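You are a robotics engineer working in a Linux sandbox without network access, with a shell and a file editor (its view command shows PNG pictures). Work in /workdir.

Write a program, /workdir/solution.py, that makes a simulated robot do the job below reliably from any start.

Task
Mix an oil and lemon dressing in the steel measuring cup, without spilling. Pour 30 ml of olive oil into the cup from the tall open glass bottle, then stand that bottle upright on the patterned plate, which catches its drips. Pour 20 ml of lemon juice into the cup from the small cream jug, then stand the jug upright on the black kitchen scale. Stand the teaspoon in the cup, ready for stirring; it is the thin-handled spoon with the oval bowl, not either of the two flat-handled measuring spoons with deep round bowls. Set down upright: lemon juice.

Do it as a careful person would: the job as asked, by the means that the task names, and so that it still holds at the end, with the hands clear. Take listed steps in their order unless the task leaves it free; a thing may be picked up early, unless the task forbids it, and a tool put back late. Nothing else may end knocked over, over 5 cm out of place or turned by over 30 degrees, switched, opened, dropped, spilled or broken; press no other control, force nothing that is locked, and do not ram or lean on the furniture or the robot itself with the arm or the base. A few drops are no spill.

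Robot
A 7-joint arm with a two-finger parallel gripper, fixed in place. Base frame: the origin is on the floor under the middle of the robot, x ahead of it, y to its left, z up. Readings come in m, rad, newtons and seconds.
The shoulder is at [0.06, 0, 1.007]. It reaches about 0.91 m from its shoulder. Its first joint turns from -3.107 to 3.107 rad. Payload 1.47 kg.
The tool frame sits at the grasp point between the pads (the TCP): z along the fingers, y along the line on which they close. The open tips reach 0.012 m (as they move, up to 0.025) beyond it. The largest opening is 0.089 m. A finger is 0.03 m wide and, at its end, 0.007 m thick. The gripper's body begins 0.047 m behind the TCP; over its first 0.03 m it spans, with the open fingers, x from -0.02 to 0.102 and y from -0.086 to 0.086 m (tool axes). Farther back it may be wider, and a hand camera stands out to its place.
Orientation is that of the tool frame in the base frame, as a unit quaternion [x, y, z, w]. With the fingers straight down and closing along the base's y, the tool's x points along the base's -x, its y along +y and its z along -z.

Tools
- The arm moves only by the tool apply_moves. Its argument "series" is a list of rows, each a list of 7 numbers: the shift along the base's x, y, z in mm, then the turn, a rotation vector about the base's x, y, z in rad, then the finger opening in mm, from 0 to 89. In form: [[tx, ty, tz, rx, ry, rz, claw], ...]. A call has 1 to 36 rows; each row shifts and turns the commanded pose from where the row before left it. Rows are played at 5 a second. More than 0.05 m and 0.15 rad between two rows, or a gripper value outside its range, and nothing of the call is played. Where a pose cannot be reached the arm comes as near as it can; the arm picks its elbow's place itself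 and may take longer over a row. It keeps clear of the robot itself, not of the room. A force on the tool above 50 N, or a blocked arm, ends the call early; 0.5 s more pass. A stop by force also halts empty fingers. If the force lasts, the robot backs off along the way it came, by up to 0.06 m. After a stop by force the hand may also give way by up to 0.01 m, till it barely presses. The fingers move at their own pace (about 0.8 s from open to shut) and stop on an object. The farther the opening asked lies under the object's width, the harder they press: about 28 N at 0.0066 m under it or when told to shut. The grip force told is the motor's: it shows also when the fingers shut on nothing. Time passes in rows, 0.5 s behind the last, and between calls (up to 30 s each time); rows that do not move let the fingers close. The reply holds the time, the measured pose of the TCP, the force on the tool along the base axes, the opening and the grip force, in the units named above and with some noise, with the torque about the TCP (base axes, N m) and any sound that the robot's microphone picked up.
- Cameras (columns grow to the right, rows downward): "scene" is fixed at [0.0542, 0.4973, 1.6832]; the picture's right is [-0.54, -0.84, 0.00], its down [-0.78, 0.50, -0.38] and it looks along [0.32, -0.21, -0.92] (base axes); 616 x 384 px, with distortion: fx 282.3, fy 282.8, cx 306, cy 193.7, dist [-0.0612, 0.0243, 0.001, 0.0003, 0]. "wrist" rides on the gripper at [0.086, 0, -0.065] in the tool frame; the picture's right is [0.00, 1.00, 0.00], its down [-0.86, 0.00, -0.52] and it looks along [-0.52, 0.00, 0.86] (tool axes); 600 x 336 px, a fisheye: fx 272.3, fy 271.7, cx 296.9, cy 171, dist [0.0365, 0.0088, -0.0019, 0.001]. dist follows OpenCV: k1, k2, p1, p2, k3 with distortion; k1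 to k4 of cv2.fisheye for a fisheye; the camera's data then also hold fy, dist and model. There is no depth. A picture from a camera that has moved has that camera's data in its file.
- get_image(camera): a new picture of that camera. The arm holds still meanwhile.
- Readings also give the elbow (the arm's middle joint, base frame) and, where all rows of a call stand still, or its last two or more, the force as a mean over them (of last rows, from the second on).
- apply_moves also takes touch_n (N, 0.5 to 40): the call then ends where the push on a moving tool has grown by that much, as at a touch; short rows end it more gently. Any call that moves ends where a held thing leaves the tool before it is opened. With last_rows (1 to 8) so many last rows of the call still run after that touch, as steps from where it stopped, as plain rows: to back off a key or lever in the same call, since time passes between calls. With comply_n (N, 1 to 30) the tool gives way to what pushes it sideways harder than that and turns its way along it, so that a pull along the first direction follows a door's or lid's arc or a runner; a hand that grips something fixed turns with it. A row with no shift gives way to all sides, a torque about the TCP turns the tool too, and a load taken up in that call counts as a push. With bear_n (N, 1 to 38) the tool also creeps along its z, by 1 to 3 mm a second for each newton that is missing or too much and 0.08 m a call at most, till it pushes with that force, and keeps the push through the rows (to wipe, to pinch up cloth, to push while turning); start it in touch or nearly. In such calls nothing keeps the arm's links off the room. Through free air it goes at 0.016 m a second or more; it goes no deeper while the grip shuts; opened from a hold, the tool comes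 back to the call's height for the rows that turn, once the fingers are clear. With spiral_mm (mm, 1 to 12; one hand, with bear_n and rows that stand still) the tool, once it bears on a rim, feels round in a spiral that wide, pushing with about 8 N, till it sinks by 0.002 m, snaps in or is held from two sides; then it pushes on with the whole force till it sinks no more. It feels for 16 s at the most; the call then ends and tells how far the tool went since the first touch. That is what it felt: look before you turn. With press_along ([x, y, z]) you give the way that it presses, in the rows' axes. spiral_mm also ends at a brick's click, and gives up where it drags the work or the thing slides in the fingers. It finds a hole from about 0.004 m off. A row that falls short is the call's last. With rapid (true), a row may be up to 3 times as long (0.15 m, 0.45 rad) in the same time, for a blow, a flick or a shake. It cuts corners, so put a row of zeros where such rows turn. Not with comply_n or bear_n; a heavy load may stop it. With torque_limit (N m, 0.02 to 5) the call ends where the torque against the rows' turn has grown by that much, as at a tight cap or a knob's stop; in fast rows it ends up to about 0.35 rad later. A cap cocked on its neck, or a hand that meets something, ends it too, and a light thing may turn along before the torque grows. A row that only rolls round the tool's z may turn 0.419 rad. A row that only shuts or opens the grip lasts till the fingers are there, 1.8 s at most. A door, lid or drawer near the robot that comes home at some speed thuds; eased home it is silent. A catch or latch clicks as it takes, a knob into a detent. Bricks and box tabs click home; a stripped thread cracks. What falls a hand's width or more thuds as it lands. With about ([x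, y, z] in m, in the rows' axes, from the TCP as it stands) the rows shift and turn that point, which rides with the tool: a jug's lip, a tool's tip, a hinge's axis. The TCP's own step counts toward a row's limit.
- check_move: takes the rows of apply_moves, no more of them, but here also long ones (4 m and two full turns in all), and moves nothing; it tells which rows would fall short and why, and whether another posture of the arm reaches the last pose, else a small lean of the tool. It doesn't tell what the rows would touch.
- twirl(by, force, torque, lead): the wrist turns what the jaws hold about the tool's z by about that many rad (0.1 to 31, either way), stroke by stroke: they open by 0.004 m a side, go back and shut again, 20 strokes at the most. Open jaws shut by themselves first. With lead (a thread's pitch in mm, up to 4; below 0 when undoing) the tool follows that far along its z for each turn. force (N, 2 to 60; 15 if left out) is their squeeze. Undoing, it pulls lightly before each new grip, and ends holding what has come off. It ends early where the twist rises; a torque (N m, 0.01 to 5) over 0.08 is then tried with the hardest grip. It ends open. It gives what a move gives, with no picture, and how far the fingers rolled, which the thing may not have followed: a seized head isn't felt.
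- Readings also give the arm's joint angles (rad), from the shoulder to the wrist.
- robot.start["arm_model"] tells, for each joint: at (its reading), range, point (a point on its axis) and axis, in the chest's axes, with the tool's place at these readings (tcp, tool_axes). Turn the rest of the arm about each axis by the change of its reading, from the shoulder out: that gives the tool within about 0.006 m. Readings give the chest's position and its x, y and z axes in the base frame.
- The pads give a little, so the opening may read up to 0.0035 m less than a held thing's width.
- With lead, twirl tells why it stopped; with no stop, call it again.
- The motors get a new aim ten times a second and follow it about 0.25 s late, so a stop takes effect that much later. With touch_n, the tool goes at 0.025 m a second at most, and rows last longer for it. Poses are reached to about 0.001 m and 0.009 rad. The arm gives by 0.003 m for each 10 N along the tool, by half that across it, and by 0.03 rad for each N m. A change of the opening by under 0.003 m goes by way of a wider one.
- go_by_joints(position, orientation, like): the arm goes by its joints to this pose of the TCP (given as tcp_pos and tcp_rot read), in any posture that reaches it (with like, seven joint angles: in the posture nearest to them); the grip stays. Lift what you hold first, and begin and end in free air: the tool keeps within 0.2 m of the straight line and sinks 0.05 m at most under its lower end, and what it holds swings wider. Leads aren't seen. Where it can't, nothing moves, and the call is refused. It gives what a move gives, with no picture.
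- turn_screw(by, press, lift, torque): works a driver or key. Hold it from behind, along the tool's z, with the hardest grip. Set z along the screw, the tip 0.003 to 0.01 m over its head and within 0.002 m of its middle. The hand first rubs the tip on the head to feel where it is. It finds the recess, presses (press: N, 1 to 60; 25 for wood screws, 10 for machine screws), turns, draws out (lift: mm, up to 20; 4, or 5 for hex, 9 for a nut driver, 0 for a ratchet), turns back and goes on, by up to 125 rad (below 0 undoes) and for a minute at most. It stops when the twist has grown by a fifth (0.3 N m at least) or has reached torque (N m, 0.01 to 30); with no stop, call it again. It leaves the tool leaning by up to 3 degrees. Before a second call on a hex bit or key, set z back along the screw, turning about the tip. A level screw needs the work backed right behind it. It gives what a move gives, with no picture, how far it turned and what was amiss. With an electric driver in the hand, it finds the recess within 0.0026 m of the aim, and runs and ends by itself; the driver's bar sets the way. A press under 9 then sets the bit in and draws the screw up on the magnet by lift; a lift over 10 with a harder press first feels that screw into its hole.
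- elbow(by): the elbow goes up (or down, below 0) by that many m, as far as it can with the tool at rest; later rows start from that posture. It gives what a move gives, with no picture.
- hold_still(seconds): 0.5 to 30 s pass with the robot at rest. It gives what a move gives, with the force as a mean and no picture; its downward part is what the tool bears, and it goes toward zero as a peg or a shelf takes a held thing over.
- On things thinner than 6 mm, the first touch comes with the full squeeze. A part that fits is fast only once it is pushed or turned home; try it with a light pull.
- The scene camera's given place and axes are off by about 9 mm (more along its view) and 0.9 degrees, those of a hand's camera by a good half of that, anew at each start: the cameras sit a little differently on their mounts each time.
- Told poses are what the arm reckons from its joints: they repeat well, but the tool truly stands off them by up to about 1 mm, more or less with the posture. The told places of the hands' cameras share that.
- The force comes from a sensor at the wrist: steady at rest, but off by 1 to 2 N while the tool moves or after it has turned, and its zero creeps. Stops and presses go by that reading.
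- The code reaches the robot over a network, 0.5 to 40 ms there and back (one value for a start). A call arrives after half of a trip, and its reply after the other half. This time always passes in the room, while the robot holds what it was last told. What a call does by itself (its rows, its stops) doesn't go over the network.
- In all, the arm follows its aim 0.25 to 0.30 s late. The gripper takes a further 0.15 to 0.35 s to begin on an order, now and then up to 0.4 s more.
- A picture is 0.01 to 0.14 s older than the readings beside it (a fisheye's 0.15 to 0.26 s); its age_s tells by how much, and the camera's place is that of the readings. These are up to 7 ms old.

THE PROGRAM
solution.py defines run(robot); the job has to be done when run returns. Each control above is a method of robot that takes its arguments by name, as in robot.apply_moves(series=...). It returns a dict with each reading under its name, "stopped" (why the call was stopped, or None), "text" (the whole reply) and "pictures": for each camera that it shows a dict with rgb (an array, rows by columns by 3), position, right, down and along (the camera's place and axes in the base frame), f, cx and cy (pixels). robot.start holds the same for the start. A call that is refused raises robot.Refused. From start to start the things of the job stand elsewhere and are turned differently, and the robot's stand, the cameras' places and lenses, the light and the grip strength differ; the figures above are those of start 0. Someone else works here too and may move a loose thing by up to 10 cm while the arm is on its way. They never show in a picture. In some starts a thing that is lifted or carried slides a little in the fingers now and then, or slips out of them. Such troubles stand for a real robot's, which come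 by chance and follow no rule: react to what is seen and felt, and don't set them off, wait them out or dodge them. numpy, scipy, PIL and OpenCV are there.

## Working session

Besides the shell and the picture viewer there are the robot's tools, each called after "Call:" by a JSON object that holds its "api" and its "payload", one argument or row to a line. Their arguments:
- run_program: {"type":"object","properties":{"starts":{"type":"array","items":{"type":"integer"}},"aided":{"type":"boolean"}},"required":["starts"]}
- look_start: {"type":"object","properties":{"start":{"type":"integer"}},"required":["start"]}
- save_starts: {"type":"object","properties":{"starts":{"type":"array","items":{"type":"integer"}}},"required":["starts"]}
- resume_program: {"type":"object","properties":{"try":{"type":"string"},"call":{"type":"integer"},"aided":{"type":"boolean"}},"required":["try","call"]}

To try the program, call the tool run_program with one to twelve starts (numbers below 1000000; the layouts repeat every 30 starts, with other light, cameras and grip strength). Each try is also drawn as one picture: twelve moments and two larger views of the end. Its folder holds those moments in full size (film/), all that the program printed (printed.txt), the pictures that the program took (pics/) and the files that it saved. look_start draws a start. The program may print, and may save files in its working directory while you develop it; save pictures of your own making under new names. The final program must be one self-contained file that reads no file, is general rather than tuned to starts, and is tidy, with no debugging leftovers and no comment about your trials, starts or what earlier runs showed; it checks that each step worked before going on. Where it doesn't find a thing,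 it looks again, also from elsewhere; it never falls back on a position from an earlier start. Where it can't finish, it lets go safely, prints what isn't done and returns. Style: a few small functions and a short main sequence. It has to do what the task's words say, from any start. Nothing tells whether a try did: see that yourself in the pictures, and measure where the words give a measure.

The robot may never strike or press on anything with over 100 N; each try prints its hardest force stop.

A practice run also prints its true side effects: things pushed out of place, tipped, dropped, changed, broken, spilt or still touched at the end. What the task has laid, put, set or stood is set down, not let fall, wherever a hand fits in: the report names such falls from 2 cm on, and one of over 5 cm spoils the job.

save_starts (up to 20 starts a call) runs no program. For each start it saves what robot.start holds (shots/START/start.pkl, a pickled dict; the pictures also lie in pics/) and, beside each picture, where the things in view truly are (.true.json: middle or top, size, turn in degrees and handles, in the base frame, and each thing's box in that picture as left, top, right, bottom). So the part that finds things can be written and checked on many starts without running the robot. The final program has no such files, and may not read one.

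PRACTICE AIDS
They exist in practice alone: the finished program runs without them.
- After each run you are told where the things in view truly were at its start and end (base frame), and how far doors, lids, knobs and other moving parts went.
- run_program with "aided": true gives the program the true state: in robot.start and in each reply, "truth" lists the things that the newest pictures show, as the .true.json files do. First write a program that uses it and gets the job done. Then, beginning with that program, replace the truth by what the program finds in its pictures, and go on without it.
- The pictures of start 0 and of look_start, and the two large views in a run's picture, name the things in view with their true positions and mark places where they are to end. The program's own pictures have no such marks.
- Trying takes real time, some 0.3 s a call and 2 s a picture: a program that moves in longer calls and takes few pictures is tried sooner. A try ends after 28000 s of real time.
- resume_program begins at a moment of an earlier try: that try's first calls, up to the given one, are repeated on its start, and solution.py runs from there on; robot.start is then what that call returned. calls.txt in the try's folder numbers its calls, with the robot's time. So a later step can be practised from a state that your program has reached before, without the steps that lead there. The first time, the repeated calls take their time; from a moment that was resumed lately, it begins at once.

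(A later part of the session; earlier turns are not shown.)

Call:
{"api": "run_program", "payload": {
  "starts": [2,3,4,5,7,9,10,11,13,15,22,27],
  "aided": true
}}

```text
start 2: the program ran to its end; ended at 340 s after 186 calls; force stops 0; side effects: none; picture: runs/009_start2/film.png
truly, at the start (base frame, m): olive oil bottle middle [0.319, -0.366, 1.034], turned 166.0 degrees; steel measuring cup middle [0.376, -0.084, 0.932], turned -4.0 degrees; salad plate middle [0.665, 0.361, 0.911], turned -100.0 degrees; lemon juice jug middle [0.339, 0.281, 0.95], turned 76.0 degrees; kitchen scale pan top [0.826, 0.1, 0.918], turned -90.0 degrees; teaspoon middle [0.698, -0.15, 0.907], turned -87.0 degrees
truly, at the end (base frame, m): olive oil bottle middle [0.663, 0.362, 1.039], turned -86.0 degrees; steel measuring cup middle [0.376, -0.084, 0.932], turned -4.0 degrees; salad plate middle [0.665, 0.361, 0.911], turned -100.0 degrees; lemon juice jug middle [0.811, 0.097, 0.968], turned -171.0 degrees; kitchen scale pan top [0.826, 0.1, 0.918], turned -90.0 degrees; teaspoon middle [0.387, -0.051, 0.958], turned -85.0 degrees
truly, parts that move: kitchen scale tare button slides from 0 (shut) to 2 (open) mm: -0 at the start, -0 to -0 on the way, -0 at the end; top drawer slides from 0 (shut) to 475 (open) mm: 0 at the start, 0 to 0 on the way, 0 at the end
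surveyed 15.4
hold bottle 0.0619 27.9 [([0.319, -0.366, 1.154], 166.0, 0)] [ 0.3191 -0.3664  1.0205]
tip 84.5 84.55453907370169 0.0619 68.6
tip 85.3 85.28771947210072 0.0619 78.8
tip 85.7 85.54444180929708 0.0619 89.0
tip 85.3 85.07749898676964 0.0619 99.2
touch [-0.0003  0.      0.0009]
  truth moved bottle [ 0.     0.001 -0.044] t 128.9
done bottle 128.9
surveyed 146.0
hold jug 0.0673 28.1 [([0.338, 0.28, 1.07], 76.0, 0)] [0.3339 0.2626 1.0203]
tip 64 64.06303843861949 0.067 199.7
tip 67 66.90008840426704 0.067 209.8
tip 69 69.10450528097972 0.067 220.3
tip 71 70.81215195390686 0.067 230.9
touch [-0.0005 -0.0003  0.0021]
  truth moved jug [ 0.004  0.001 -0.04 ] t 258.0
done jug 258.0
hold spoon 0.0079 28.2 [([0.698, -0.15, 1.027], -88.0, 4)] [ 0.6982 -0.1503  1.0194]
  truth moved spoon [-0.001  0.004 -0.003] t 321.6

start 3: the program ran to its end; ended at 319 s after 182 calls; force stops 0; side effects: none; picture: runs/009_start3/film.png
truly, at the start (base frame, m): olive oil bottle middle [0.304, 0.106, 1.034], turned -38.0 degrees; steel measuring cup middle [0.194, 0.309, 0.932], turned 33.0 degrees; salad plate middle [0.265, 0.654, 0.911], turned -45.0 degrees; lemon juice jug middle [0.015, 0.591, 0.95], turned -92.0 degrees; kitchen scale pan top [0.582, 0.66, 0.918], turned -45.0 degrees; teaspoon middle [0.525, 0.26, 0.907], turned -19.0 degrees; big measuring spoon middle [0.394, 0.405, 0.909], turned -45.0 degrees
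truly, at the end (base frame, m): olive oil bottle middle [0.262, 0.661, 1.039], turned -33.0 degrees; steel measuring cup middle [0.194, 0.309, 0.932], turned 33.0 degrees; salad plate middle [0.265, 0.654, 0.911], turned -45.0 degrees; lemon juice jug middle [0.573, 0.647, 0.968], turned -125.0 degrees; kitchen scale pan top [0.582, 0.66, 0.918], turned -45.0 degrees; teaspoon middle [0.182, 0.326, 0.953], turned -19.0 degrees
truly, parts that move: kitchen scale tare button slides from 0 (shut) to 2 (open) mm: -0 at the start, -0 to -0 on the way, -0 at the end; top drawer slides from 0 (shut) to 475 (open) mm: 0 at the start, 0 to 0 on the way, 0 at the end; second drawer slides from 0 (shut) to 475 (open) mm: 0 at the start, 0 to 0 on the way, 0 at the end
surveyed 15.0
hold bottle 0.0619 27.7 [([0.304, 0.107, 1.154], -38.0, 0)] [0.3042 0.1072 1.0206]
tip 84.5 84.71398683807048 0.0619 65.7
tip 85.3 84.99674687291095 0.0612 75.3
tip 85.7 85.39344123541595 0.0612 84.8
tip 85.3 85.06350396456999 0.0612 94.4
touch [0.0007 0.0012 0.0075]
  truth moved bottle [-0.004  0.006 -0.036] t 118.9
done bottle 118.9
surveyed 135.7
hold jug 0.0652 27.5 [([0.014, 0.591, 1.069], -91.0, 0)] [0.0152 0.6096 1.0199]
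tip 64 63.903731204743515 0.0616 184.5
tip 67 67.03100862686026 0.0616 194.0
tip 69 69.00735013700063 0.0616 204.0
tip 71 70.98579909860987 0.0616 214.0
touch [0.     0.0012 0.0161]
  truth moved jug [ 0.005  0.004 -0.023] t 239.9
done jug 239.9
hold spoon 0.0079 27.4 [([0.525, 0.26, 1.027], -19.0, 4)] [0.5248 0.2596 1.0196]
  truth moved spoon [ 0.005 -0.002 -0.003] t 299.9

start 4: the program ran to its end; ended at 278 s after 159 calls; force stops 0; side effects: teaspoon is still touched; picture: runs/009_start4/film.png
truly, at the start (base frame, m): olive oil bottle middle [0.506, 0.137, 1.034], turned 134.0 degrees; steel measuring cup middle [0.348, 0.193, 0.932], turned -44.0 degrees; salad plate middle [0.327, 0.65, 0.911], turned -132.0 degrees; lemon juice jug middle [0.168, 0.389, 0.95], turned -46.0 degrees; kitchen scale pan top [0.575, 0.576, 0.918], turned -45.0 degrees; teaspoon middle [0.626, 0.338, 0.907], turned -92.0 degrees
truly, at the end (base frame, m): olive oil bottle middle [0.326, 0.651, 1.039], turned 155.0 degrees; steel measuring cup middle [0.348, 0.193, 0.932], turned -44.0 degrees; salad plate middle [0.327, 0.65, 0.911], turned -132.0 degrees; lemon juice jug middle [0.581, 0.581, 0.968], turned -137.0 degrees; kitchen scale pan top [0.575, 0.576, 0.918], turned -45.0 degrees; teaspoon middle [0.628, 0.338, 0.907], turned -95.0 degrees; kitchen scale tare button middle [0.541, 0.463, 0.919], slid to -0.0 (shut 0.0, open 0.002); salt dish middle [0.756, 0.417, 0.923], turned -45.0 degrees; small measuring spoon middle [0.43, 0.363, 0.906], turned -45.0 degrees; kitchen scale middle [0.563, 0.563, 0.909], turned -45.0 degrees; big measuring spoon middle [0.388, 0.321, 0.909], turned -45.0 degrees; salt shaker middle [0.881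, 0.429, 0.944], turned -45.0 degrees; grey bowl middle [0.764, 0.1, 0.946], turned -45.0 degrees; pepper mill middle [0.945, 0.379, 0.99], turned -45.0 degrees; lid middle [0.945, 0.238, 0.91], turned -45.0 degrees
truly, parts that move: kitchen scale tare button slides from 0 (shut) to 2 (open) mm: -0 at the start, -0 to -0 on the way, -0 at the end
surveyed 15.1
hold bottle 0.0615 27.9 [([0.506, 0.138, 1.154], 134.0, 0)] [0.5065 0.1375 1.0199]
tip 84.5 84.51621601951459 0.0612 61.4
tip 85.3 85.11701187830089 0.0612 70.9
tip 85.7 85.65840426048076 0.0612 80.6
tip 85.3 85.2255936253232 0.0615 90.2
touch [0.0005 0.0004 0.0001]
  truth moved bottle [ 0.    -0.001 -0.045] t 116.1
done bottle 116.1
surveyed 131.8
hold jug 0.0669 28.0 [([0.168, 0.389, 1.07], -46.0, 0)] [0.1547 0.4019 1.0205]
tip 64 63.90789081535849 0.066 187.2
tip 67 67.08999441394282 0.0657 196.9
tip 69 68.76178912913448 0.0657 206.8
tip 71 71.01590437443949 0.0657 216.7
touch [-0.0016 -0.0007  0.0075]
  truth moved jug [ 0.016  0.014 -0.018] t 242.2
done jug 242.2
Traceback (most recent call last):
  File "solution.py", line 848, in run
    c.survey(); c.stand_spoon(); c.survey()
                ~~~~~~~~~~~~~^^
  File "solution.py", line 785, in stand_spoon
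    self.take("spoon", self.add_spoon_in_cup)
    ~~~~~~~~~^^^^^^^^^^^^^^^^^^^^^^^^^^^^^^^^
  File "solution.py", line 725, in take
    raise Trouble(f"the fingers did not close on the {name}")
<run_path>.Trouble: the fingers did not close on the spoon

clock: 277.2
tcp_pos: [0.6238, 0.3799, 0.931]
tcp_rot: [-0.694, 0.714, -0.029, 0.082]
ft_force: [-0.1, 0.0, 2.9]
mean force: [-0.11, 0.01, 2.07]
wrist_torque: [-0.04, 0.0, -0.01]
gripper_width: 0.0
gripper_force: 21.5
joint angles: [0.515, 0.635, 0.124, 1.307, -0.122, 1.035, 2.264]
elbow: [0.2449, 0.1118, 1.212]
joints allow a turn about the tool's z of: [0.873, -5.585]
chest position: [0.0, -0.0001, 1.007]
chest axes: [[1.0, 0.0, 0.0001], [0.0, 1.0, 0.0], [-0.0001, 0.0, 1.0]]

start 5: the program ran to its end; ended at 226 s after 129 calls; force stops 0; side effects: measuring cup tipped; lemon jug tipped; spilled 94 ml or g; measuring cup was pushed out of place; lemon jug was dropped, not set down; something was spilt; picture: runs/009_start5/film.png
truly, at the start (base frame, m): olive oil bottle middle [0.496, 0.112, 1.034], turned -66.0 degrees; steel measuring cup middle [0.296, 0.294, 0.932], turned -93.0 degrees; salad plate middle [0.277, 0.566, 0.911], turned -45.0 degrees; lemon juice jug middle [0.065, 0.379, 0.95], turned -45.0 degrees; kitchen scale pan top [0.597, 0.644, 0.918], turned -45.0 degrees; teaspoon middle [0.628, 0.448, 0.907], turned -139.0 degrees; big measuring spoon middle [0.41, 0.389, 0.909], turned -45.0 degrees; small measuring spoon middle [0.452, 0.432, 0.906], turned -45.0 degrees
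truly, at the end (base frame, m): olive oil bottle middle [0.276, 0.566, 1.039], turned -38.0 degrees; steel measuring cup middle [0.319, 0.325, 0.928], turned -127.0 degrees; salad plate middle [0.277, 0.566, 0.911], turned -45.0 degrees; lemon juice jug middle [0.353, 0.204, 0.929], turned 0.0 degrees; kitchen scale pan top [0.597, 0.644, 0.918], turned -45.0 degrees; teaspoon middle [0.628, 0.448, 0.907], turned -139.0 degrees; big measuring spoon middle [0.41, 0.389, 0.909], turned -45.0 degrees; small measuring spoon middle [0.452, 0.432, 0.906], turned -45.0 degrees; kitchen scale tare button middle [0.563, 0.532, 0.919], slid to -0.0 (shut 0.0, open 0.002)
truly, parts that move: kitchen scale tare button slides from 0 (shut) to 2 (open) mm: -0 at the start, -0 to -0 on the way, -0 at the end; top drawer slides from 0 (shut) to 475 (open) mm: 0 at the start, 0 to 0 on the way, 0 at the end
surveyed 15.4
hold bottle 0.0632 24.2 [([0.496, 0.112, 1.154], -66.0, 0)] [0.496  0.1124 1.0199]
tip 84.5 84.407465486201 0.0632 61.9
tip 85.3 85.34773846991692 0.0632 71.7
tip 85.7 85.7034493306102 0.0632 81.5
tip 85.3 85.00556842180951 0.0632 91.3
touch [0.0003 0.0004 0.0005]
  truth moved bottle [ 0.002  0.    -0.043] t 115.6
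done bottle 115.6
surveyed 131.7
hold jug 0.0663 23.4 [([0.065, 0.379, 1.069], -45.0, 0)] [0.0523 0.3922 1.0197]
tip 64 63.98266943620065 0.0603 187.8
tip 67 67.30073361517967 0.0603 197.7
tip 69 69.43530357180074 0.0603 208.0
tip 71 71.49187310305543 0.0601 218.3
Traceback (most recent call last):
  File "solution.py", line 847, in run
    c.survey(); print('surveyed',c.arm.reading['clock']); c.pour(L); c.set_down(L.stand); print('done',L.vessel,c.arm.reading['clock'])
                                                          ~~~~~~^^^
  File "solution.py", line 753, in pour
    arm.go(route.unpoise[0])
    ~~~~~~^^^^^^^^^^^^^^^^^^
  File "solution.py", line 469, in go
    raise Trouble("the arm stopped: " + stop)
<run_path>.Trouble: the arm stopped: stopped in row 11: the held thing left the tool; the commanded pose is now the measured one

clock: 225.5
tcp_pos: [0.3332, 0.2344, 1.1102]
tcp_rot: [0.414, 0.816, 0.184, -0.358]
ft_force: [-0.4, -0.2, 0.2]
wrist_torque: [0.01, -0.03, -0.05]
gripper_width: 0.0117
gripper_force: 0.1
joint angles: [1.098, -0.422, -0.717, 2.119, 0.541, 1.527, -1.827]
elbow: [0.0521, -0.0912, 1.2902]
joints allow a turn about the tool's z of: [5.061, -2.618]
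chest position: [-0.0, 0.0001, 1.007]
chest axes: [[1.0, 0.0, 0.0001], [0.0, 1.0, 0.0], [-0.0001, 0.0, 1.0]]
stopped in row 11: the held thing left the tool; the commanded pose is now the measured one
  truth moved cup [ 0.0168  0.032  -0.041 ] t 225.5

start 7: the program ran to its end; ended at 119 s after 66 calls; force stops 0; side effects: olive oil is still touched; something was spilt; picture: runs/009_start7/film.png
truly, at the start (base frame, m): olive oil bottle middle [0.037, -0.602, 1.034], turned -39.0 degrees; steel measuring cup middle [0.114, -0.371, 0.932], turned -41.0 degrees; salad plate middle [0.576, -0.343, 0.911], turned -135.0 degrees; lemon juice jug middle [0.418, -0.137, 0.95], turned -150.0 degrees; kitchen scale pan top [0.582, -0.66, 0.918], turned -135.0 degrees; teaspoon middle [0.204, -0.647, 0.907], turned -169.0 degrees; big measuring spoon middle [0.327, -0.472, 0.909], turned -135.0 degrees
truly, at the end (base frame, m): olive oil bottle middle [0.576, -0.348, 1.04], turned 41.0 degrees; steel measuring cup middle [0.114, -0.371, 0.932], turned -41.0 degrees; salad plate middle [0.576, -0.343, 0.911], turned -135.0 degrees; lemon juice jug middle [0.418, -0.137, 0.95], turned -150.0 degrees; kitchen scale pan top [0.582, -0.66, 0.918], turned -135.0 degrees; teaspoon middle [0.204, -0.647, 0.907], turned -169.0 degrees; tongs middle [0.736, -0.262, 0.915], turned -45.0 degrees; whisk middle [0.813, -0.205, 0.92], turned -45.0 degrees; small measuring spoon middle [0.37, -0.514, 0.906], turned -135.0 degrees; kitchen scale tare button middle [0.47, -0.625, 0.919], slid to -0.0 (shut 0.0, open 0.002); lid middle [0.792, -0.58, 0.959], turned -130.0 degrees; kitchen scale middle [0.569, -0.647, 0.909], turned -135.0 degrees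; big measuring spoon middle [0.327, -0.472, 0.909], turned -135.0 degrees; salad box middle [0.792, -0.58, 0.93], turned -130.0 degrees; cherry tomato middle [0.94, -0.416, 0.922], turned 75.0 degrees; cherry tomato middle [0.94, -0.446, 0.922], turned -135.0 degrees
truly, parts that move: top drawer slides from 0 (shut) to 475 (open) mm: 0 at the start, 0 to 0 on the way, 0 at the end; kitchen scale tare button slides from 0 (shut) to 2 (open) mm: -0 at the start, -0 to -0 on the way, -0 at the end; second drawer slides from 0 (shut) to 475 (open) mm: 0 at the start, 0 to 0 on the way, 0 at the end
surveyed 15.8
hold bottle 0.0612 27.3 [([0.037, -0.602, 1.118], -37.0, 0)] [ 0.0367 -0.6025  1.0201]
tip 84.5 84.3268808275943 0.0612 65.6
tip 85.3 85.31221604581549 0.0612 75.2
tip 85.7 85.53887537290412 0.0615 84.9
tip 85.3 85.16616629107133 0.0621 94.6
Traceback (most recent call last):
  File "solution.py", line 847, in run
    c.survey(); print('surveyed',c.arm.reading['clock']); c.pour(L); c.set_down(L.stand); print('done',L.vessel,c.arm.reading['clock'])
                                                                     ~~~~~~~~~~^^^^^^^^^
  File "solution.py", line 774, in set_down
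    arm.go([shift(0, 0, 0.015) @ down])
    ~~~~~~^^^^^^^^^^^^^^^^^^^^^^^^^^^^^
  File "solution.py", line 469, in go
    raise Trouble("the arm stopped: " + stop)
<run_path>.Trouble: the arm stopped: fell short

clock: 117.8
tcp_pos: [0.5765, -0.348, 1.0725]
tcp_rot: [-0.517, 0.568, -0.447, -0.458]
ft_force: [3.3, -5.2, 32.2]
wrist_torque: [-0.29, -0.19, -0.06]
gripper_width: 0.0612
gripper_force: 27.4
joint angles: [0.103, 0.354, -0.396, 1.791, -1.405, 1.227, 2.119]
elbow: [0.2087, -0.0049, 1.2651]
joints allow a turn about the tool's z of: [0.873, -5.061]
chest position: [-0.0005, 0.0, 1.0071]
chest axes: [[1.0, 0.0, 0.0005], [0.0, 1.0, -0.0002], [-0.0005, 0.0002, 1.0]]

start 9: the program ran to its end; ended at 324 s after 184 calls; force stops 0; side effects: lemon jug tipped; spilled 66 ml or g; something was spilt; picture: runs/009_start9/film.png
truly, at the start (base frame, m): olive oil bottle middle [0.525, -0.014, 1.034], turned -168.0 degrees; steel measuring cup middle [0.361, 0.13, 0.932], turned -101.0 degrees; salad plate middle [0.234, 0.62, 0.911], turned -52.0 degrees; lemon juice jug middle [0.07, 0.425, 0.95], turned -6.0 degrees; kitchen scale pan top [0.578, 0.663, 0.918], turned -45.0 degrees; teaspoon middle [0.519, 0.228, 0.907], turned 127.0 degrees
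truly, at the end (base frame, m): olive oil bottle middle [0.218, 0.629, 1.039], turned -73.0 degrees; steel measuring cup middle [0.361, 0.13, 0.932], turned -101.0 degrees; salad plate middle [0.234, 0.62, 0.911], turned -52.0 degrees; lemon juice jug middle [0.51, 0.646, 0.947], turned -64.0 degrees; kitchen scale pan top [0.578, 0.663, 0.918], turned -45.0 degrees; teaspoon middle [0.375, 0.095, 0.953], turned 133.0 degrees
truly, parts that move: kitchen scale tare button slides from 0 (shut) to 2 (open) mm: -0 at the start, -0 to -0 on the way, -0 at the end; top drawer slides from 0 (shut) to 475 (open) mm: 0 at the start, 0 to 0 on the way, 0 at the end
surveyed 16.1
hold bottle 0.0619 27.3 [([0.525, -0.015, 1.154], -168.0, 0)] [ 0.5251 -0.0148  1.0204]
tip 84.5 84.49780637897892 0.0612 60.7
tip 85.3 84.89475428428854 0.0612 70.4
tip 85.7 85.3562156902257 0.0612 80.3
tip 85.3 85.25465923035243 0.0612 90.1
touch [-0.0016  0.0008  0.0137]
  truth moved bottle [-0.016  0.01  -0.028] t 115.1
done bottle 115.1
surveyed 132.2
hold jug 0.0626 27.0 [([0.069, 0.425, 1.06], -9.0, 15)] [0.0506 0.4271 1.0207]
tip 64 63.92199134743901 0.0612 189.4
tip 67 66.95800655086327 0.0612 199.6
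tip 69 68.75180561528657 0.0608 210.0
tip 71 70.89795052338916 0.0605 220.3
touch [0.0007 0.0014 0.0187]
  truth moved jug [-0.0755 -0.0025 -0.035 ] t 245.3
done jug 245.3
hold spoon 0.0079 28.4 [([0.519, 0.229, 1.028], 127.0, 3)] [0.5189 0.228  1.0196]
  truth moved spoon [-0.004  0.001 -0.005] t 306.4

start 10: the program ran to its end; ended at 283 s after 160 calls; force stops 0; side effects: none; picture: runs/009_start10/film.png
truly, at the start (base frame, m): olive oil bottle middle [0.382, -0.589, 1.034], turned 59.0 degrees; steel measuring cup middle [0.323, -0.278, 0.932], turned -155.0 degrees; salad plate middle [0.653, 0.147, 0.911], turned 7.0 degrees; lemon juice jug middle [0.455, 0.013, 0.95], turned 93.0 degrees; kitchen scale pan top [0.878, -0.148, 0.918], turned -90.0 degrees; teaspoon middle [0.696, -0.425, 0.907], turned 11.0 degrees; big measuring spoon middle [0.565, -0.196, 0.909], turned -90.0 degrees; small measuring spoon middle [0.625, -0.195, 0.906], turned -90.0 degrees
truly, at the end (base frame, m): olive oil bottle middle [0.654, 0.145, 1.039], turned 128.0 degrees; steel measuring cup middle [0.323, -0.278, 0.932], turned -155.0 degrees; salad plate middle [0.653, 0.147, 0.911], turned 7.0 degrees; lemon juice jug middle [0.859, -0.14, 0.968], turned 159.0 degrees; kitchen scale pan top [0.878, -0.148, 0.918], turned -90.0 degrees; teaspoon middle [0.696, -0.425, 0.907], turned 11.0 degrees; salt dish middle [0.78, -0.34, 0.923], turned -90.0 degrees; grey bowl middle [0.675, -0.618, 0.946], turned -90.0 degrees; small measuring spoon middle [0.625, -0.195, 0.906], turned -90.0 degrees; big measuring spoon middle [0.565, -0.196, 0.909], turned -90.0 degrees; lid middle [0.9, -0.648, 0.91], turned -90.0 degrees; salt shaker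 middle [0.99, -0.468, 0.944], turned -90.0 degrees; kitchen scale middle [0.86, -0.148, 0.909], turned -90.0 degrees; pepper mill middle [1.0, -0.548, 0.99], turned -90.0 degrees
truly, parts that move: top drawer slides from 0 (shut) to 475 (open) mm: 0 at the start, 0 to 0 on the way, 0 at the end; kitchen scale tare button slides from 0 (shut) to 2 (open) mm: -0 at the start, -0 to -0 on the way, -0 at the end; second drawer slides from 0 (shut) to 475 (open) mm: 0 at the start, 0 to 0 on the way, 0 at the end
surveyed 17.3
hold bottle 0.0611 27.7 [([0.382, -0.59, 1.154], 59.0, 0)] [ 0.3828 -0.5892  1.0197]
tip 84.5 84.47257928982073 0.0611 64.0
tip 85.3 85.24647088455599 0.0611 73.7
tip 85.7 85.44306780621282 0.0611 83.6
tip 85.3 85.09843743674661 0.0611 93.4
touch [-0.0005 -0.0007  0.0003]
  truth moved bottle [ 0.     0.001 -0.043] t 121.5
done bottle 121.5
surveyed 138.5
hold jug 0.0656 27.6 [([0.454, 0.013, 1.069], 93.0, 0)] [ 0.456  -0.0057  1.0202]
tip 64 64.00224934658598 0.0656 189.5
tip 67 67.04575060656092 0.0656 199.3
tip 69 68.96171676671845 0.0656 209.4
tip 71 70.86764058795667 0.0656 219.4
touch [-0.0004 -0.0003  0.0018]
  truth moved jug [ 0.     0.    -0.043] t 245.7
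done jug 245.7
Traceback (most recent call last):
  File "solution.py", line 848, in run
    c.survey(); c.stand_spoon(); c.survey()
                ~~~~~~~~~~~~~^^
  File "solution.py", line 785, in stand_spoon
    self.take("spoon", self.add_spoon_in_cup)
    ~~~~~~~~~^^^^^^^^^^^^^^^^^^^^^^^^^^^^^^^^
  File "solution.py", line 725, in take
    raise Trouble(f"the fingers did not close on the {name}")
<run_path>.Trouble: the fingers did not close on the spoon

clock: 282.5
tcp_pos: [0.6521, -0.428, 0.9319]
tcp_rot: [0.978, 0.111, 0.144, 0.102]
ft_force: [0.2, 0.0, -0.2]
mean force: [0.03, 0.1, 0.83]
wrist_torque: [0.01, 0.03, 0.0]
gripper_width: 0.0
gripper_force: 21.4
joint angles: [-0.953, 0.75, 0.48, 1.26, -0.363, 0.855, -0.681]
elbow: [0.215, -0.177, 1.1892]
joints allow a turn about the tool's z of: [4.189, -2.618]
chest position: [0.0002, 0.0, 1.0071]
chest axes: [[1.0, 0.0, 0.0], [0.0, 1.0, 0.0], [0.0, 0.0, 1.0]]

start 11: the program ran to its end; ended at 329 s after 185 calls; force stops 0; side effects: none; picture: runs/009_start11/film.png
truly, at the start (base frame, m): olive oil bottle middle [0.504, 0.025, 1.034], turned -71.0 degrees; steel measuring cup middle [0.353, 0.134, 0.932], turned -94.0 degrees; salad plate middle [0.28, 0.635, 0.911], turned -145.0 degrees; lemon juice jug middle [0.003, 0.574, 0.95], turned 149.0 degrees; kitchen scale pan top [0.586, 0.586, 0.918], turned -45.0 degrees; teaspoon middle [0.649, 0.268, 0.907], turned 74.0 degrees
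truly, at the end (base frame, m): olive oil bottle middle [0.279, 0.635, 1.039], turned -55.0 degrees; steel measuring cup middle [0.353, 0.134, 0.932], turned -94.0 degrees; salad plate middle [0.28, 0.635, 0.911], turned -145.0 degrees; lemon juice jug middle [0.566, 0.573, 0.968], turned -158.0 degrees; teaspoon middle [0.362, 0.094, 0.953], turned 115.0 degrees
truly, parts that move: kitchen scale tare button slides from 0 (shut) to 2 (open) mm: -0 at the start, -0 to -0 on the way, -0 at the end
surveyed 15.5
hold bottle 0.0631 27.9 [([0.504, 0.024, 1.154], -71.0, 0)] [0.5031 0.0251 1.0196]
tip 84.5 84.48262966404872 0.0631 63.1
tip 85.3 85.27208613512275 0.0631 73.0
tip 85.7 85.7892068328709 0.0631 82.9
tip 85.3 84.99585614311503 0.0631 92.8
touch [ 0.0002  0.0005 -0.0003]
  truth moved bottle [ 0.     0.    -0.045] t 120.6
done bottle 120.6
surveyed 137.9
hold jug 0.0659 28.2 [([0.003, 0.575, 1.07], 149.0, 0)] [0.0196 0.5646 1.0202]
tip 64 63.94753208064831 0.0659 193.8
tip 67 67.01619703569123 0.0659 203.1
tip 69 69.15673453783671 0.0659 212.8
tip 71 71.04805926147793 0.0659 222.6
touch [0.0006 0.0006 0.0009]
  truth moved jug [ 0.     0.    -0.043] t 248.3
done jug 248.3
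hold spoon 0.008 28.1 [([0.648, 0.267, 1.027], 74.0, 2)] [0.6484 0.2677 1.0196]
  truth moved spoon [-0.005  0.003 -0.004] t 310.3

start 13: the program ran to its end; ended at 320 s after 177 calls; force stops 0; side effects: none; picture: runs/009_start13/film.png
truly, at the start (base frame, m): olive oil bottle middle [0.303, -0.439, 1.034], turned 31.0 degrees; steel measuring cup middle [0.401, -0.241, 0.932], turned 34.0 degrees; salad plate middle [0.736, 0.296, 0.911], turned 76.0 degrees; lemon juice jug middle [0.434, 0.395, 0.95], turned 72.0 degrees; kitchen scale pan top [0.878, 0.009, 0.918], turned -90.0 degrees; teaspoon middle [0.656, -0.214, 0.907], turned -97.0 degrees
truly, at the end (base frame, m): olive oil bottle middle [0.739, 0.296, 1.039], turned 61.0 degrees; steel measuring cup middle [0.401, -0.241, 0.932], turned 34.0 degrees; salad plate middle [0.736, 0.296, 0.911], turned 76.0 degrees; lemon juice jug middle [0.858, 0.006, 0.968], turned -176.0 degrees; kitchen scale pan top [0.878, 0.009, 0.918], turned -90.0 degrees; teaspoon middle [0.585, -0.228, 0.907], turned -98.0 degrees; small measuring spoon middle [0.625, -0.038, 0.906], turned -90.0 degrees; salt dish middle [0.78, -0.14, 0.923], turned -90.0 degrees; big measuring spoon middle [0.565, -0.039, 0.909], turned -90.0 degrees; kitchen scale tare button middle [0.774, -0.046, 0.919], slid to -0.0 (shut 0.0, open 0.002); kitchen scale middle [0.86, 0.009, 0.909], turned -90.0 degrees; grey bowl middle [0.675, -0.461, 0.946], turned -90.0 degrees; pak choi leaf middle [0.665, -0.495, 0.911], turned -13.0 degrees; salt shaker middle [0.99, -0.311, 0.944], turned -90.0 degrees; lid middle [0.9, -0.491, 0.91], turned -90.0 degrees; pepper mill middle [1.0, -0.391, 0.99], turned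 -90.0 degrees
truly, parts that move: kitchen scale tare button slides from 0 (shut) to 2 (open) mm: -0 at the start, -0 to -0 on the way, -0 at the end; top drawer slides from 0 (shut) to 475 (open) mm: 0 at the start, 0 to 0 on the way, 0 at the end
surveyed 13.6
hold bottle 0.0626 27.7 [([0.303, -0.44, 1.154], 31.0, 0)] [ 0.3025 -0.4396  1.0199]
tip 84.5 84.47287588136882 0.0626 59.8
tip 85.3 85.27387979697635 0.0626 69.4
tip 85.7 85.43820525090936 0.0626 79.1
tip 85.3 85.23945715211269 0.0626 88.7
touch [ 0.0008  0.0008 -0.0005]
  truth moved bottle [ 0.001 -0.001 -0.045] t 116.3
done bottle 116.3
surveyed 133.4
hold jug 0.0651 28.0 [([0.435, 0.394, 1.069], 72.0, 0)] [0.4289 0.3771 1.0208]
touch [0.0003 0.0006 0.0011]
  truth moved jug [ 0.001  0.001 -0.045] t 177.1
hold jug 0.0655 28.0 [([0.426, 0.36, 1.07], -102.0, 0)] [0.4292 0.3783 1.021 ]
tip 64 63.96845930190702 0.0655 231.1
tip 67 66.75373611088602 0.0655 240.5
tip 69 68.8340072893324 0.0655 250.4
tip 71 70.67868026679618 0.0655 260.2
touch [-0.0013 -0.0008  0.0013]
  truth moved jug [ 0.     -0.0003 -0.044 ] t 286.3
done jug 286.3
Traceback (most recent call last):
  File "solution.py", line 848, in run
    c.survey(); c.stand_spoon(); c.survey()
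                ~~~~~~~~~~~~~^^
  File "solution.py", line 785, in stand_spoon
    self.take("spoon", self.add_spoon_in_cup)
    ~~~~~~~~~^^^^^^^^^^^^^^^^^^^^^^^^^^^^^^^^
  File "solution.py", line 725, in take
    raise Trouble(f"the fingers did not close on the {name}")
<run_path>.Trouble: the fingers did not close on the spoon

clock: 319.4
tcp_pos: [0.661, -0.1723, 0.9267]
tcp_rot: [-0.662, 0.749, 0.008, 0.008]
ft_force: [0.1, 0.2, 0.2]
mean force: [-0.11, 0.13, -0.12]
wrist_torque: [-0.02, 0.01, -0.01]
gripper_width: 0.0
gripper_force: 22.7
joint angles: [0.431, 0.948, -1.232, 1.311, 0.899, 1.475, 0.962]
elbow: [0.3061, 0.0589, 1.1639]
joints allow a turn about the tool's z of: [2.094, -4.363]
chest position: [-0.0, -0.0001, 1.0069]
chest axes: [[1.0, 0.0, 0.0], [0.0, 1.0, 0.0], [0.0, 0.0, 1.0]]
  truth moved spoon [-0.071 -0.014 -0.003] t 319.4

start 15: the program ran to its end; ended at 115 s after 66 calls; force stops 0; side effects: olive oil is still touched; picture: runs/009_start15/film.png
truly, at the start (base frame, m): olive oil bottle middle [0.35, -0.22, 1.034], turned -174.0 degrees; steel measuring cup middle [0.488, -0.215, 0.932], turned -91.0 degrees; salad plate middle [0.705, 0.372, 0.911], turned -87.0 degrees; lemon juice jug middle [0.338, 0.3, 0.95], turned 39.0 degrees; kitchen scale pan top [0.878, 0.021, 0.918], turned -90.0 degrees; teaspoon middle [0.748, -0.25, 0.907], turned 2.0 degrees; big measuring spoon middle [0.565, -0.027, 0.909], turned -90.0 degrees; small measuring spoon middle [0.625, -0.026, 0.906], turned -90.0 degrees
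truly, at the end (base frame, m): olive oil bottle middle [0.701, 0.373, 1.039], turned -82.0 degrees; steel measuring cup middle [0.488, -0.215, 0.932], turned -91.0 degrees; salad plate middle [0.705, 0.372, 0.911], turned -87.0 degrees; lemon juice jug middle [0.333, 0.318, 0.95], turned 90.0 degrees; kitchen scale pan top [0.878, 0.021, 0.918], turned -90.0 degrees; teaspoon middle [0.748, -0.25, 0.907], turned 2.0 degrees; tongs middle [0.706, 0.534, 0.915], turned 0.0 degrees; lid middle [0.97, 0.35, 0.959], turned -85.0 degrees; salad box middle [0.97, 0.35, 0.93], turned -85.0 degrees; whisk middle [0.72, 0.63, 0.92], turned 0.0 degrees; cherry tomato middle [0.959, 0.57, 0.922], turned 120.0 degrees; cherry tomato middle [0.98, 0.549, 0.922], turned -90.0 degrees; top drawer middle [0.492, 0.4, 0.779], slid to 0.0 (shut 0.0, open 0.475); blue bowl middle [0.98, 0.57, 0.934], turned -90.0 degrees; cherry tomato middle [0.98, 0.591, 0.922], turned 50.0 degrees; cherry tomato middle [1.001, 0.57, 0.922], turned -20.0 degrees
truly, parts that move: top drawer slides from 0 (shut) to 475 (open) mm: 0 at the start, 0 to 0 on the way, 0 at the end; kitchen scale tare button slides from 0 (shut) to 2 (open) mm: -0 at the start, -0 to -0 on the way, -0 at the end; ceiling light switch turns from -7 (shut) to 7 (open) degrees: 7 at the start, 7 to 7 on the way, 7 at the end
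surveyed 15.6
hold bottle 0.0631 27.9 [([0.35, -0.22, 1.114], -174.0, 0)] [ 0.3505 -0.2199  1.0202]
tip 84.5 84.3466520009015 0.0631 62.2
tip 85.3 85.09194167790595 0.0631 72.1
tip 85.7 85.62430622893383 0.0631 82.0
tip 85.3 85.40845261832976 0.0631 91.8
  truth moved jug [0.0098 0.011  0.    ] t 106.1
Traceback (most recent call last):
  File "solution.py", line 847, in run
    c.survey(); print('surveyed',c.arm.reading['clock']); c.pour(L); c.set_down(L.stand); print('done',L.vessel,c.arm.reading['clock'])
                                                                     ~~~~~~~~~~^^^^^^^^^
  File "solution.py", line 774, in set_down
    arm.go([shift(0, 0, 0.015) @ down])
    ~~~~~~^^^^^^^^^^^^^^^^^^^^^^^^^^^^^
  File "solution.py", line 469, in go
    raise Trouble("the arm stopped: " + stop)
<run_path>.Trouble: the arm stopped: fell short

clock: 114.3
tcp_pos: [0.7056, 0.3711, 1.0678]
tcp_rot: [0.712, -0.141, 0.676, 0.126]
ft_force: [-3.0, -1.8, 22.5]
wrist_torque: [-0.41, 0.44, 0.1]
gripper_width: 0.0631
gripper_force: 28.2
joint angles: [0.878, 0.667, -0.129, 1.384, -1.649, 1.143, 2.08]
elbow: [0.207, 0.1671, 1.205]
joints allow a turn about the tool's z of: [0.873, -5.061]
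chest position: [-0.0005, -0.0002, 1.0071]
chest axes: [[1.0, 0.0, 0.0006], [0.0, 1.0, 0.0003], [-0.0006, -0.0003, 1.0]]

start 22: the program ran to its end; ended at 256 s after 151 calls; force stops 0; side effects: lemon jug tipped; spilled 66 ml or g; something was spilt; picture: runs/009_start22/film.png
truly, at the start (base frame, m): olive oil bottle middle [0.53, 0.127, 1.034], turned 104.0 degrees; steel measuring cup middle [0.297, 0.254, 0.932], turned -138.0 degrees; salad plate middle [0.252, 0.592, 0.911], turned 140.0 degrees; lemon juice jug middle [0.02, 0.504, 0.95], turned 149.0 degrees; kitchen scale pan top [0.571, 0.571, 0.918], turned -45.0 degrees; teaspoon middle [0.585, 0.373, 0.907], turned -127.0 degrees; big measuring spoon middle [0.383, 0.316, 0.909], turned -45.0 degrees; small measuring spoon middle [0.425, 0.358, 0.906], turned -45.0 degrees; kitchen scale tare button middle [0.536, 0.458, 0.919], slid to -0.0 (shut 0.0, open 0.002)
truly, at the end (base frame, m): olive oil bottle middle [0.249, 0.593, 1.039], turned 158.0 degrees; steel measuring cup middle [0.298, 0.256, 0.932], turned -135.0 degrees; salad plate middle [0.252, 0.592, 0.911], turned 140.0 degrees; lemon juice jug middle [0.579, 0.523, 0.947], turned 154.0 degrees; kitchen scale pan top [0.571, 0.571, 0.918], turned -45.0 degrees; teaspoon middle [0.585, 0.373, 0.907], turned -127.0 degrees
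truly, parts that move: kitchen scale tare button slides from 0 (shut) to 2 (open) mm: -0 at the start, -0 to -0 on the way, -0 at the end; top drawer slides from 0 (shut) to 475 (open) mm: 0 at the start, 0 to 0 on the way, 0 at the end
surveyed 15.7
hold bottle 0.0624 28.1 [([0.529, 0.126, 1.154], 105.0, 0)] [0.5292 0.1267 1.0202]
tip 84.5 84.37059454279598 0.0624 60.6
tip 85.3 85.12986463706159 0.0615 70.3
tip 85.7 85.58179476615763 0.0615 80.0
tip 85.3 85.26710450242523 0.0615 89.5
touch [-0.0004  0.0004  0.009 ]
  truth moved bottle [-0.003  0.003 -0.037] t 114.5
done bottle 114.5
surveyed 131.2
hold jug 0.0644 27.1 [([0.022, 0.504, 1.065], 149.0, 1)] [0.037  0.4953 1.0203]
tip 64 63.90550575931675 0.0621 186.1
tip 67 66.71295694277397 0.0612 195.1
tip 69 68.91728928647387 0.0612 204.2
tip 71 70.96793239469787 0.0612 213.4
touch [-0.0003  0.001   0.0112]
  truth moved jug [ 0.002  -0.0774 -0.04  ] t 237.8
done jug 237.8
Traceback (most recent call last):
  File "solution.py", line 848, in run
    c.survey(); c.stand_spoon(); c.survey()
                ~~~~~~~~~~~~~^^
  File "solution.py", line 785, in stand_spoon
    self.take("spoon", self.add_spoon_in_cup)
    ~~~~~~~~~^^^^^^^^^^^^^^^^^^^^^^^^^^^^^^^^
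  File "solution.py", line 710, in take
    route = self.plan(anywhere, *stages)
  File "solution.py", line 700, in plan
    raise Trouble("the arm has no clear way")
<run_path>.Trouble: the arm has no clear way

clock: 252.7
tcp_pos: [0.1744, -0.4552, 1.2996]
tcp_rot: [0.74, -0.576, 0.272, 0.214]
ft_force: [-0.5, 0.5, 1.1]
wrist_torque: [0.04, -0.04, 0.03]
gripper_width: 0.0887
gripper_force: 0.1
joint angles: [-1.363, -0.415, 0.028, 1.792, 0.019, 1.058, -0.016]
elbow: [0.0469, 0.0691, 1.296]
chest position: [-0.0002, -0.0002, 1.0069]
chest axes: [[1.0, 0.0, 0.0], [0.0, 1.0, 0.0], [0.0, 0.0, 1.0]]

start 27: the program ran to its end; ended at 302 s after 167 calls; force stops 0; side effects: none; picture: runs/009_start27/film.png
truly, at the start (base frame, m): olive oil bottle middle [0.431, -0.246, 1.034], turned 49.0 degrees; steel measuring cup middle [0.333, -0.105, 0.932], turned 6.0 degrees; salad plate middle [0.594, 0.224, 0.911], turned 7.0 degrees; lemon juice jug middle [0.311, 0.341, 0.95], turned 67.0 degrees; kitchen scale pan top [0.773, 0.0, 0.918], turned -90.0 degrees; teaspoon middle [0.693, -0.234, 0.907], turned -103.0 degrees; big measuring spoon middle [0.46, -0.048, 0.909], turned -90.0 degrees; small measuring spoon middle [0.52, -0.047, 0.906], turned -90.0 degrees; kitchen scale tare button middle [0.669, -0.055, 0.919], slid to -0.0 (shut 0.0, open 0.002)
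truly, at the end (base frame, m): olive oil bottle middle [0.598, 0.219, 1.039], turned 89.0 degrees; steel measuring cup middle [0.333, -0.105, 0.932], turned 6.0 degrees; salad plate middle [0.594, 0.224, 0.911], turned 7.0 degrees; lemon juice jug middle [0.777, 0.001, 0.968], turned -120.0 degrees; kitchen scale pan top [0.773, 0.0, 0.918], turned -90.0 degrees; teaspoon middle [0.687, -0.25, 0.908], turned -39.0 degrees; kitchen scale tare button middle [0.669, -0.055, 0.919], slid to -0.0 (shut 0.0, open 0.002); salt dish middle [0.78, -0.24, 0.923], turned -90.0 degrees; small measuring spoon middle [0.52, -0.047, 0.906], turned -90.0 degrees; kitchen scale middle [0.755, 0.0, 0.909], turned -90.0 degrees; big measuring spoon middle [0.46, -0.048, 0.909], turned -90.0 degrees; salt shaker middle [0.885, -0.32, 0.944], turned -90.0 degrees; pak choi leaf middle [0.602, -0.449, 0.911], turned 141.0 degrees; radish sprout middle [0.57, -0.431, 0.914], turned -152.0 degrees; grey bowl middle [0.57, -0.47, 0.946], turned -90.0 degrees; pepper mill middle [0.895, -0.4, 0.99], turned -90.0 degrees
truly, parts that move: kitchen scale tare button slides from 0 (shut) to 2 (open) mm: -0 at the start, -0 to -0 on the way, -0 at the end; top drawer slides from 0 (shut) to 475 (open) mm: 0 at the start, 0 to 0 on the way, 0 at the end
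surveyed 15.6
hold bottle 0.062 28.0 [([0.432, -0.246, 1.154], 49.0, 0)] [ 0.4313 -0.2456  1.0206]
tip 84.5 84.6424919209001 0.062 67.9
tip 85.3 85.26021217514428 0.0612 77.9
tip 85.7 85.74508918251482 0.0612 87.9
tip 85.3 85.28346416531572 0.0612 97.8
touch [-0.0011 -0.0004  0.0109]
  truth moved bottle [ 0.004 -0.005 -0.032] t 125.1
done bottle 125.1
surveyed 142.7
hold jug 0.066 27.9 [([0.31, 0.341, 1.069], 67.0, 0)] [0.3032 0.3236 1.0204]
tip 64 63.84415574093668 0.0631 200.1
tip 67 66.9249539279968 0.0631 209.1
tip 69 68.92817836204524 0.0631 218.3
tip 71 70.83011184625043 0.0612 228.3
touch [-0.0005 -0.0006  0.0136]
  truth moved jug [ 0.007  0.008 -0.022] t 251.7
done jug 251.7
hold spoon 0.0077 27.7 [([0.692, -0.234, 1.027], -105.0, 7)] [ 0.6926 -0.2337  1.0199]
Traceback (most recent call last):
  File "solution.py", line 848, in run
    c.survey(); c.stand_spoon(); c.survey()
                ~~~~~~~~~~~~~^^
  File "solution.py", line 786, in stand_spoon
    self.find_again("cup", 60, self.add_spoon_in_cup)
    ~~~~~~~~~~~~~~~^^^^^^^^^^^^^^^^^^^^^^^^^^^^^^^^^^
  File "solution.py", line 734, in find_again
    self.arm.go(route.look[0])
    ~~~~~~~~~~~^^^^^^^^^^^^^^^
  File "solution.py", line 469, in go
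    raise Trouble("the arm stopped: " + stop)
<run_path>.Trouble: the arm stopped: stopped in row 5: the held thing left the tool; the commanded pose is now the measured one

clock: 300.7
tcp_pos: [0.6577, -0.1754, 1.0553]
tcp_rot: [-0.623, 0.777, -0.061, 0.063]
ft_force: [0.7, 0.2, 1.6]
wrist_torque: [-0.04, 0.09, -0.03]
gripper_width: 0.0
gripper_force: 21.3
joint angles: [-0.281, 0.372, -0.023, 1.353, 0.047, 1.246, 1.477]
elbow: [0.209, -0.0439, 1.2609]
joints allow a turn about the tool's z of: [1.571, -4.712]
chest position: [-0.0001, -0.0003, 1.007]
chest axes: [[1.0, 0.0, 0.0], [0.0, 1.0, 0.0], [0.0, 0.0, 1.0]]
heard: thud
stopped in row 5: the held thing left the tool; the commanded pose is now the measured one
```

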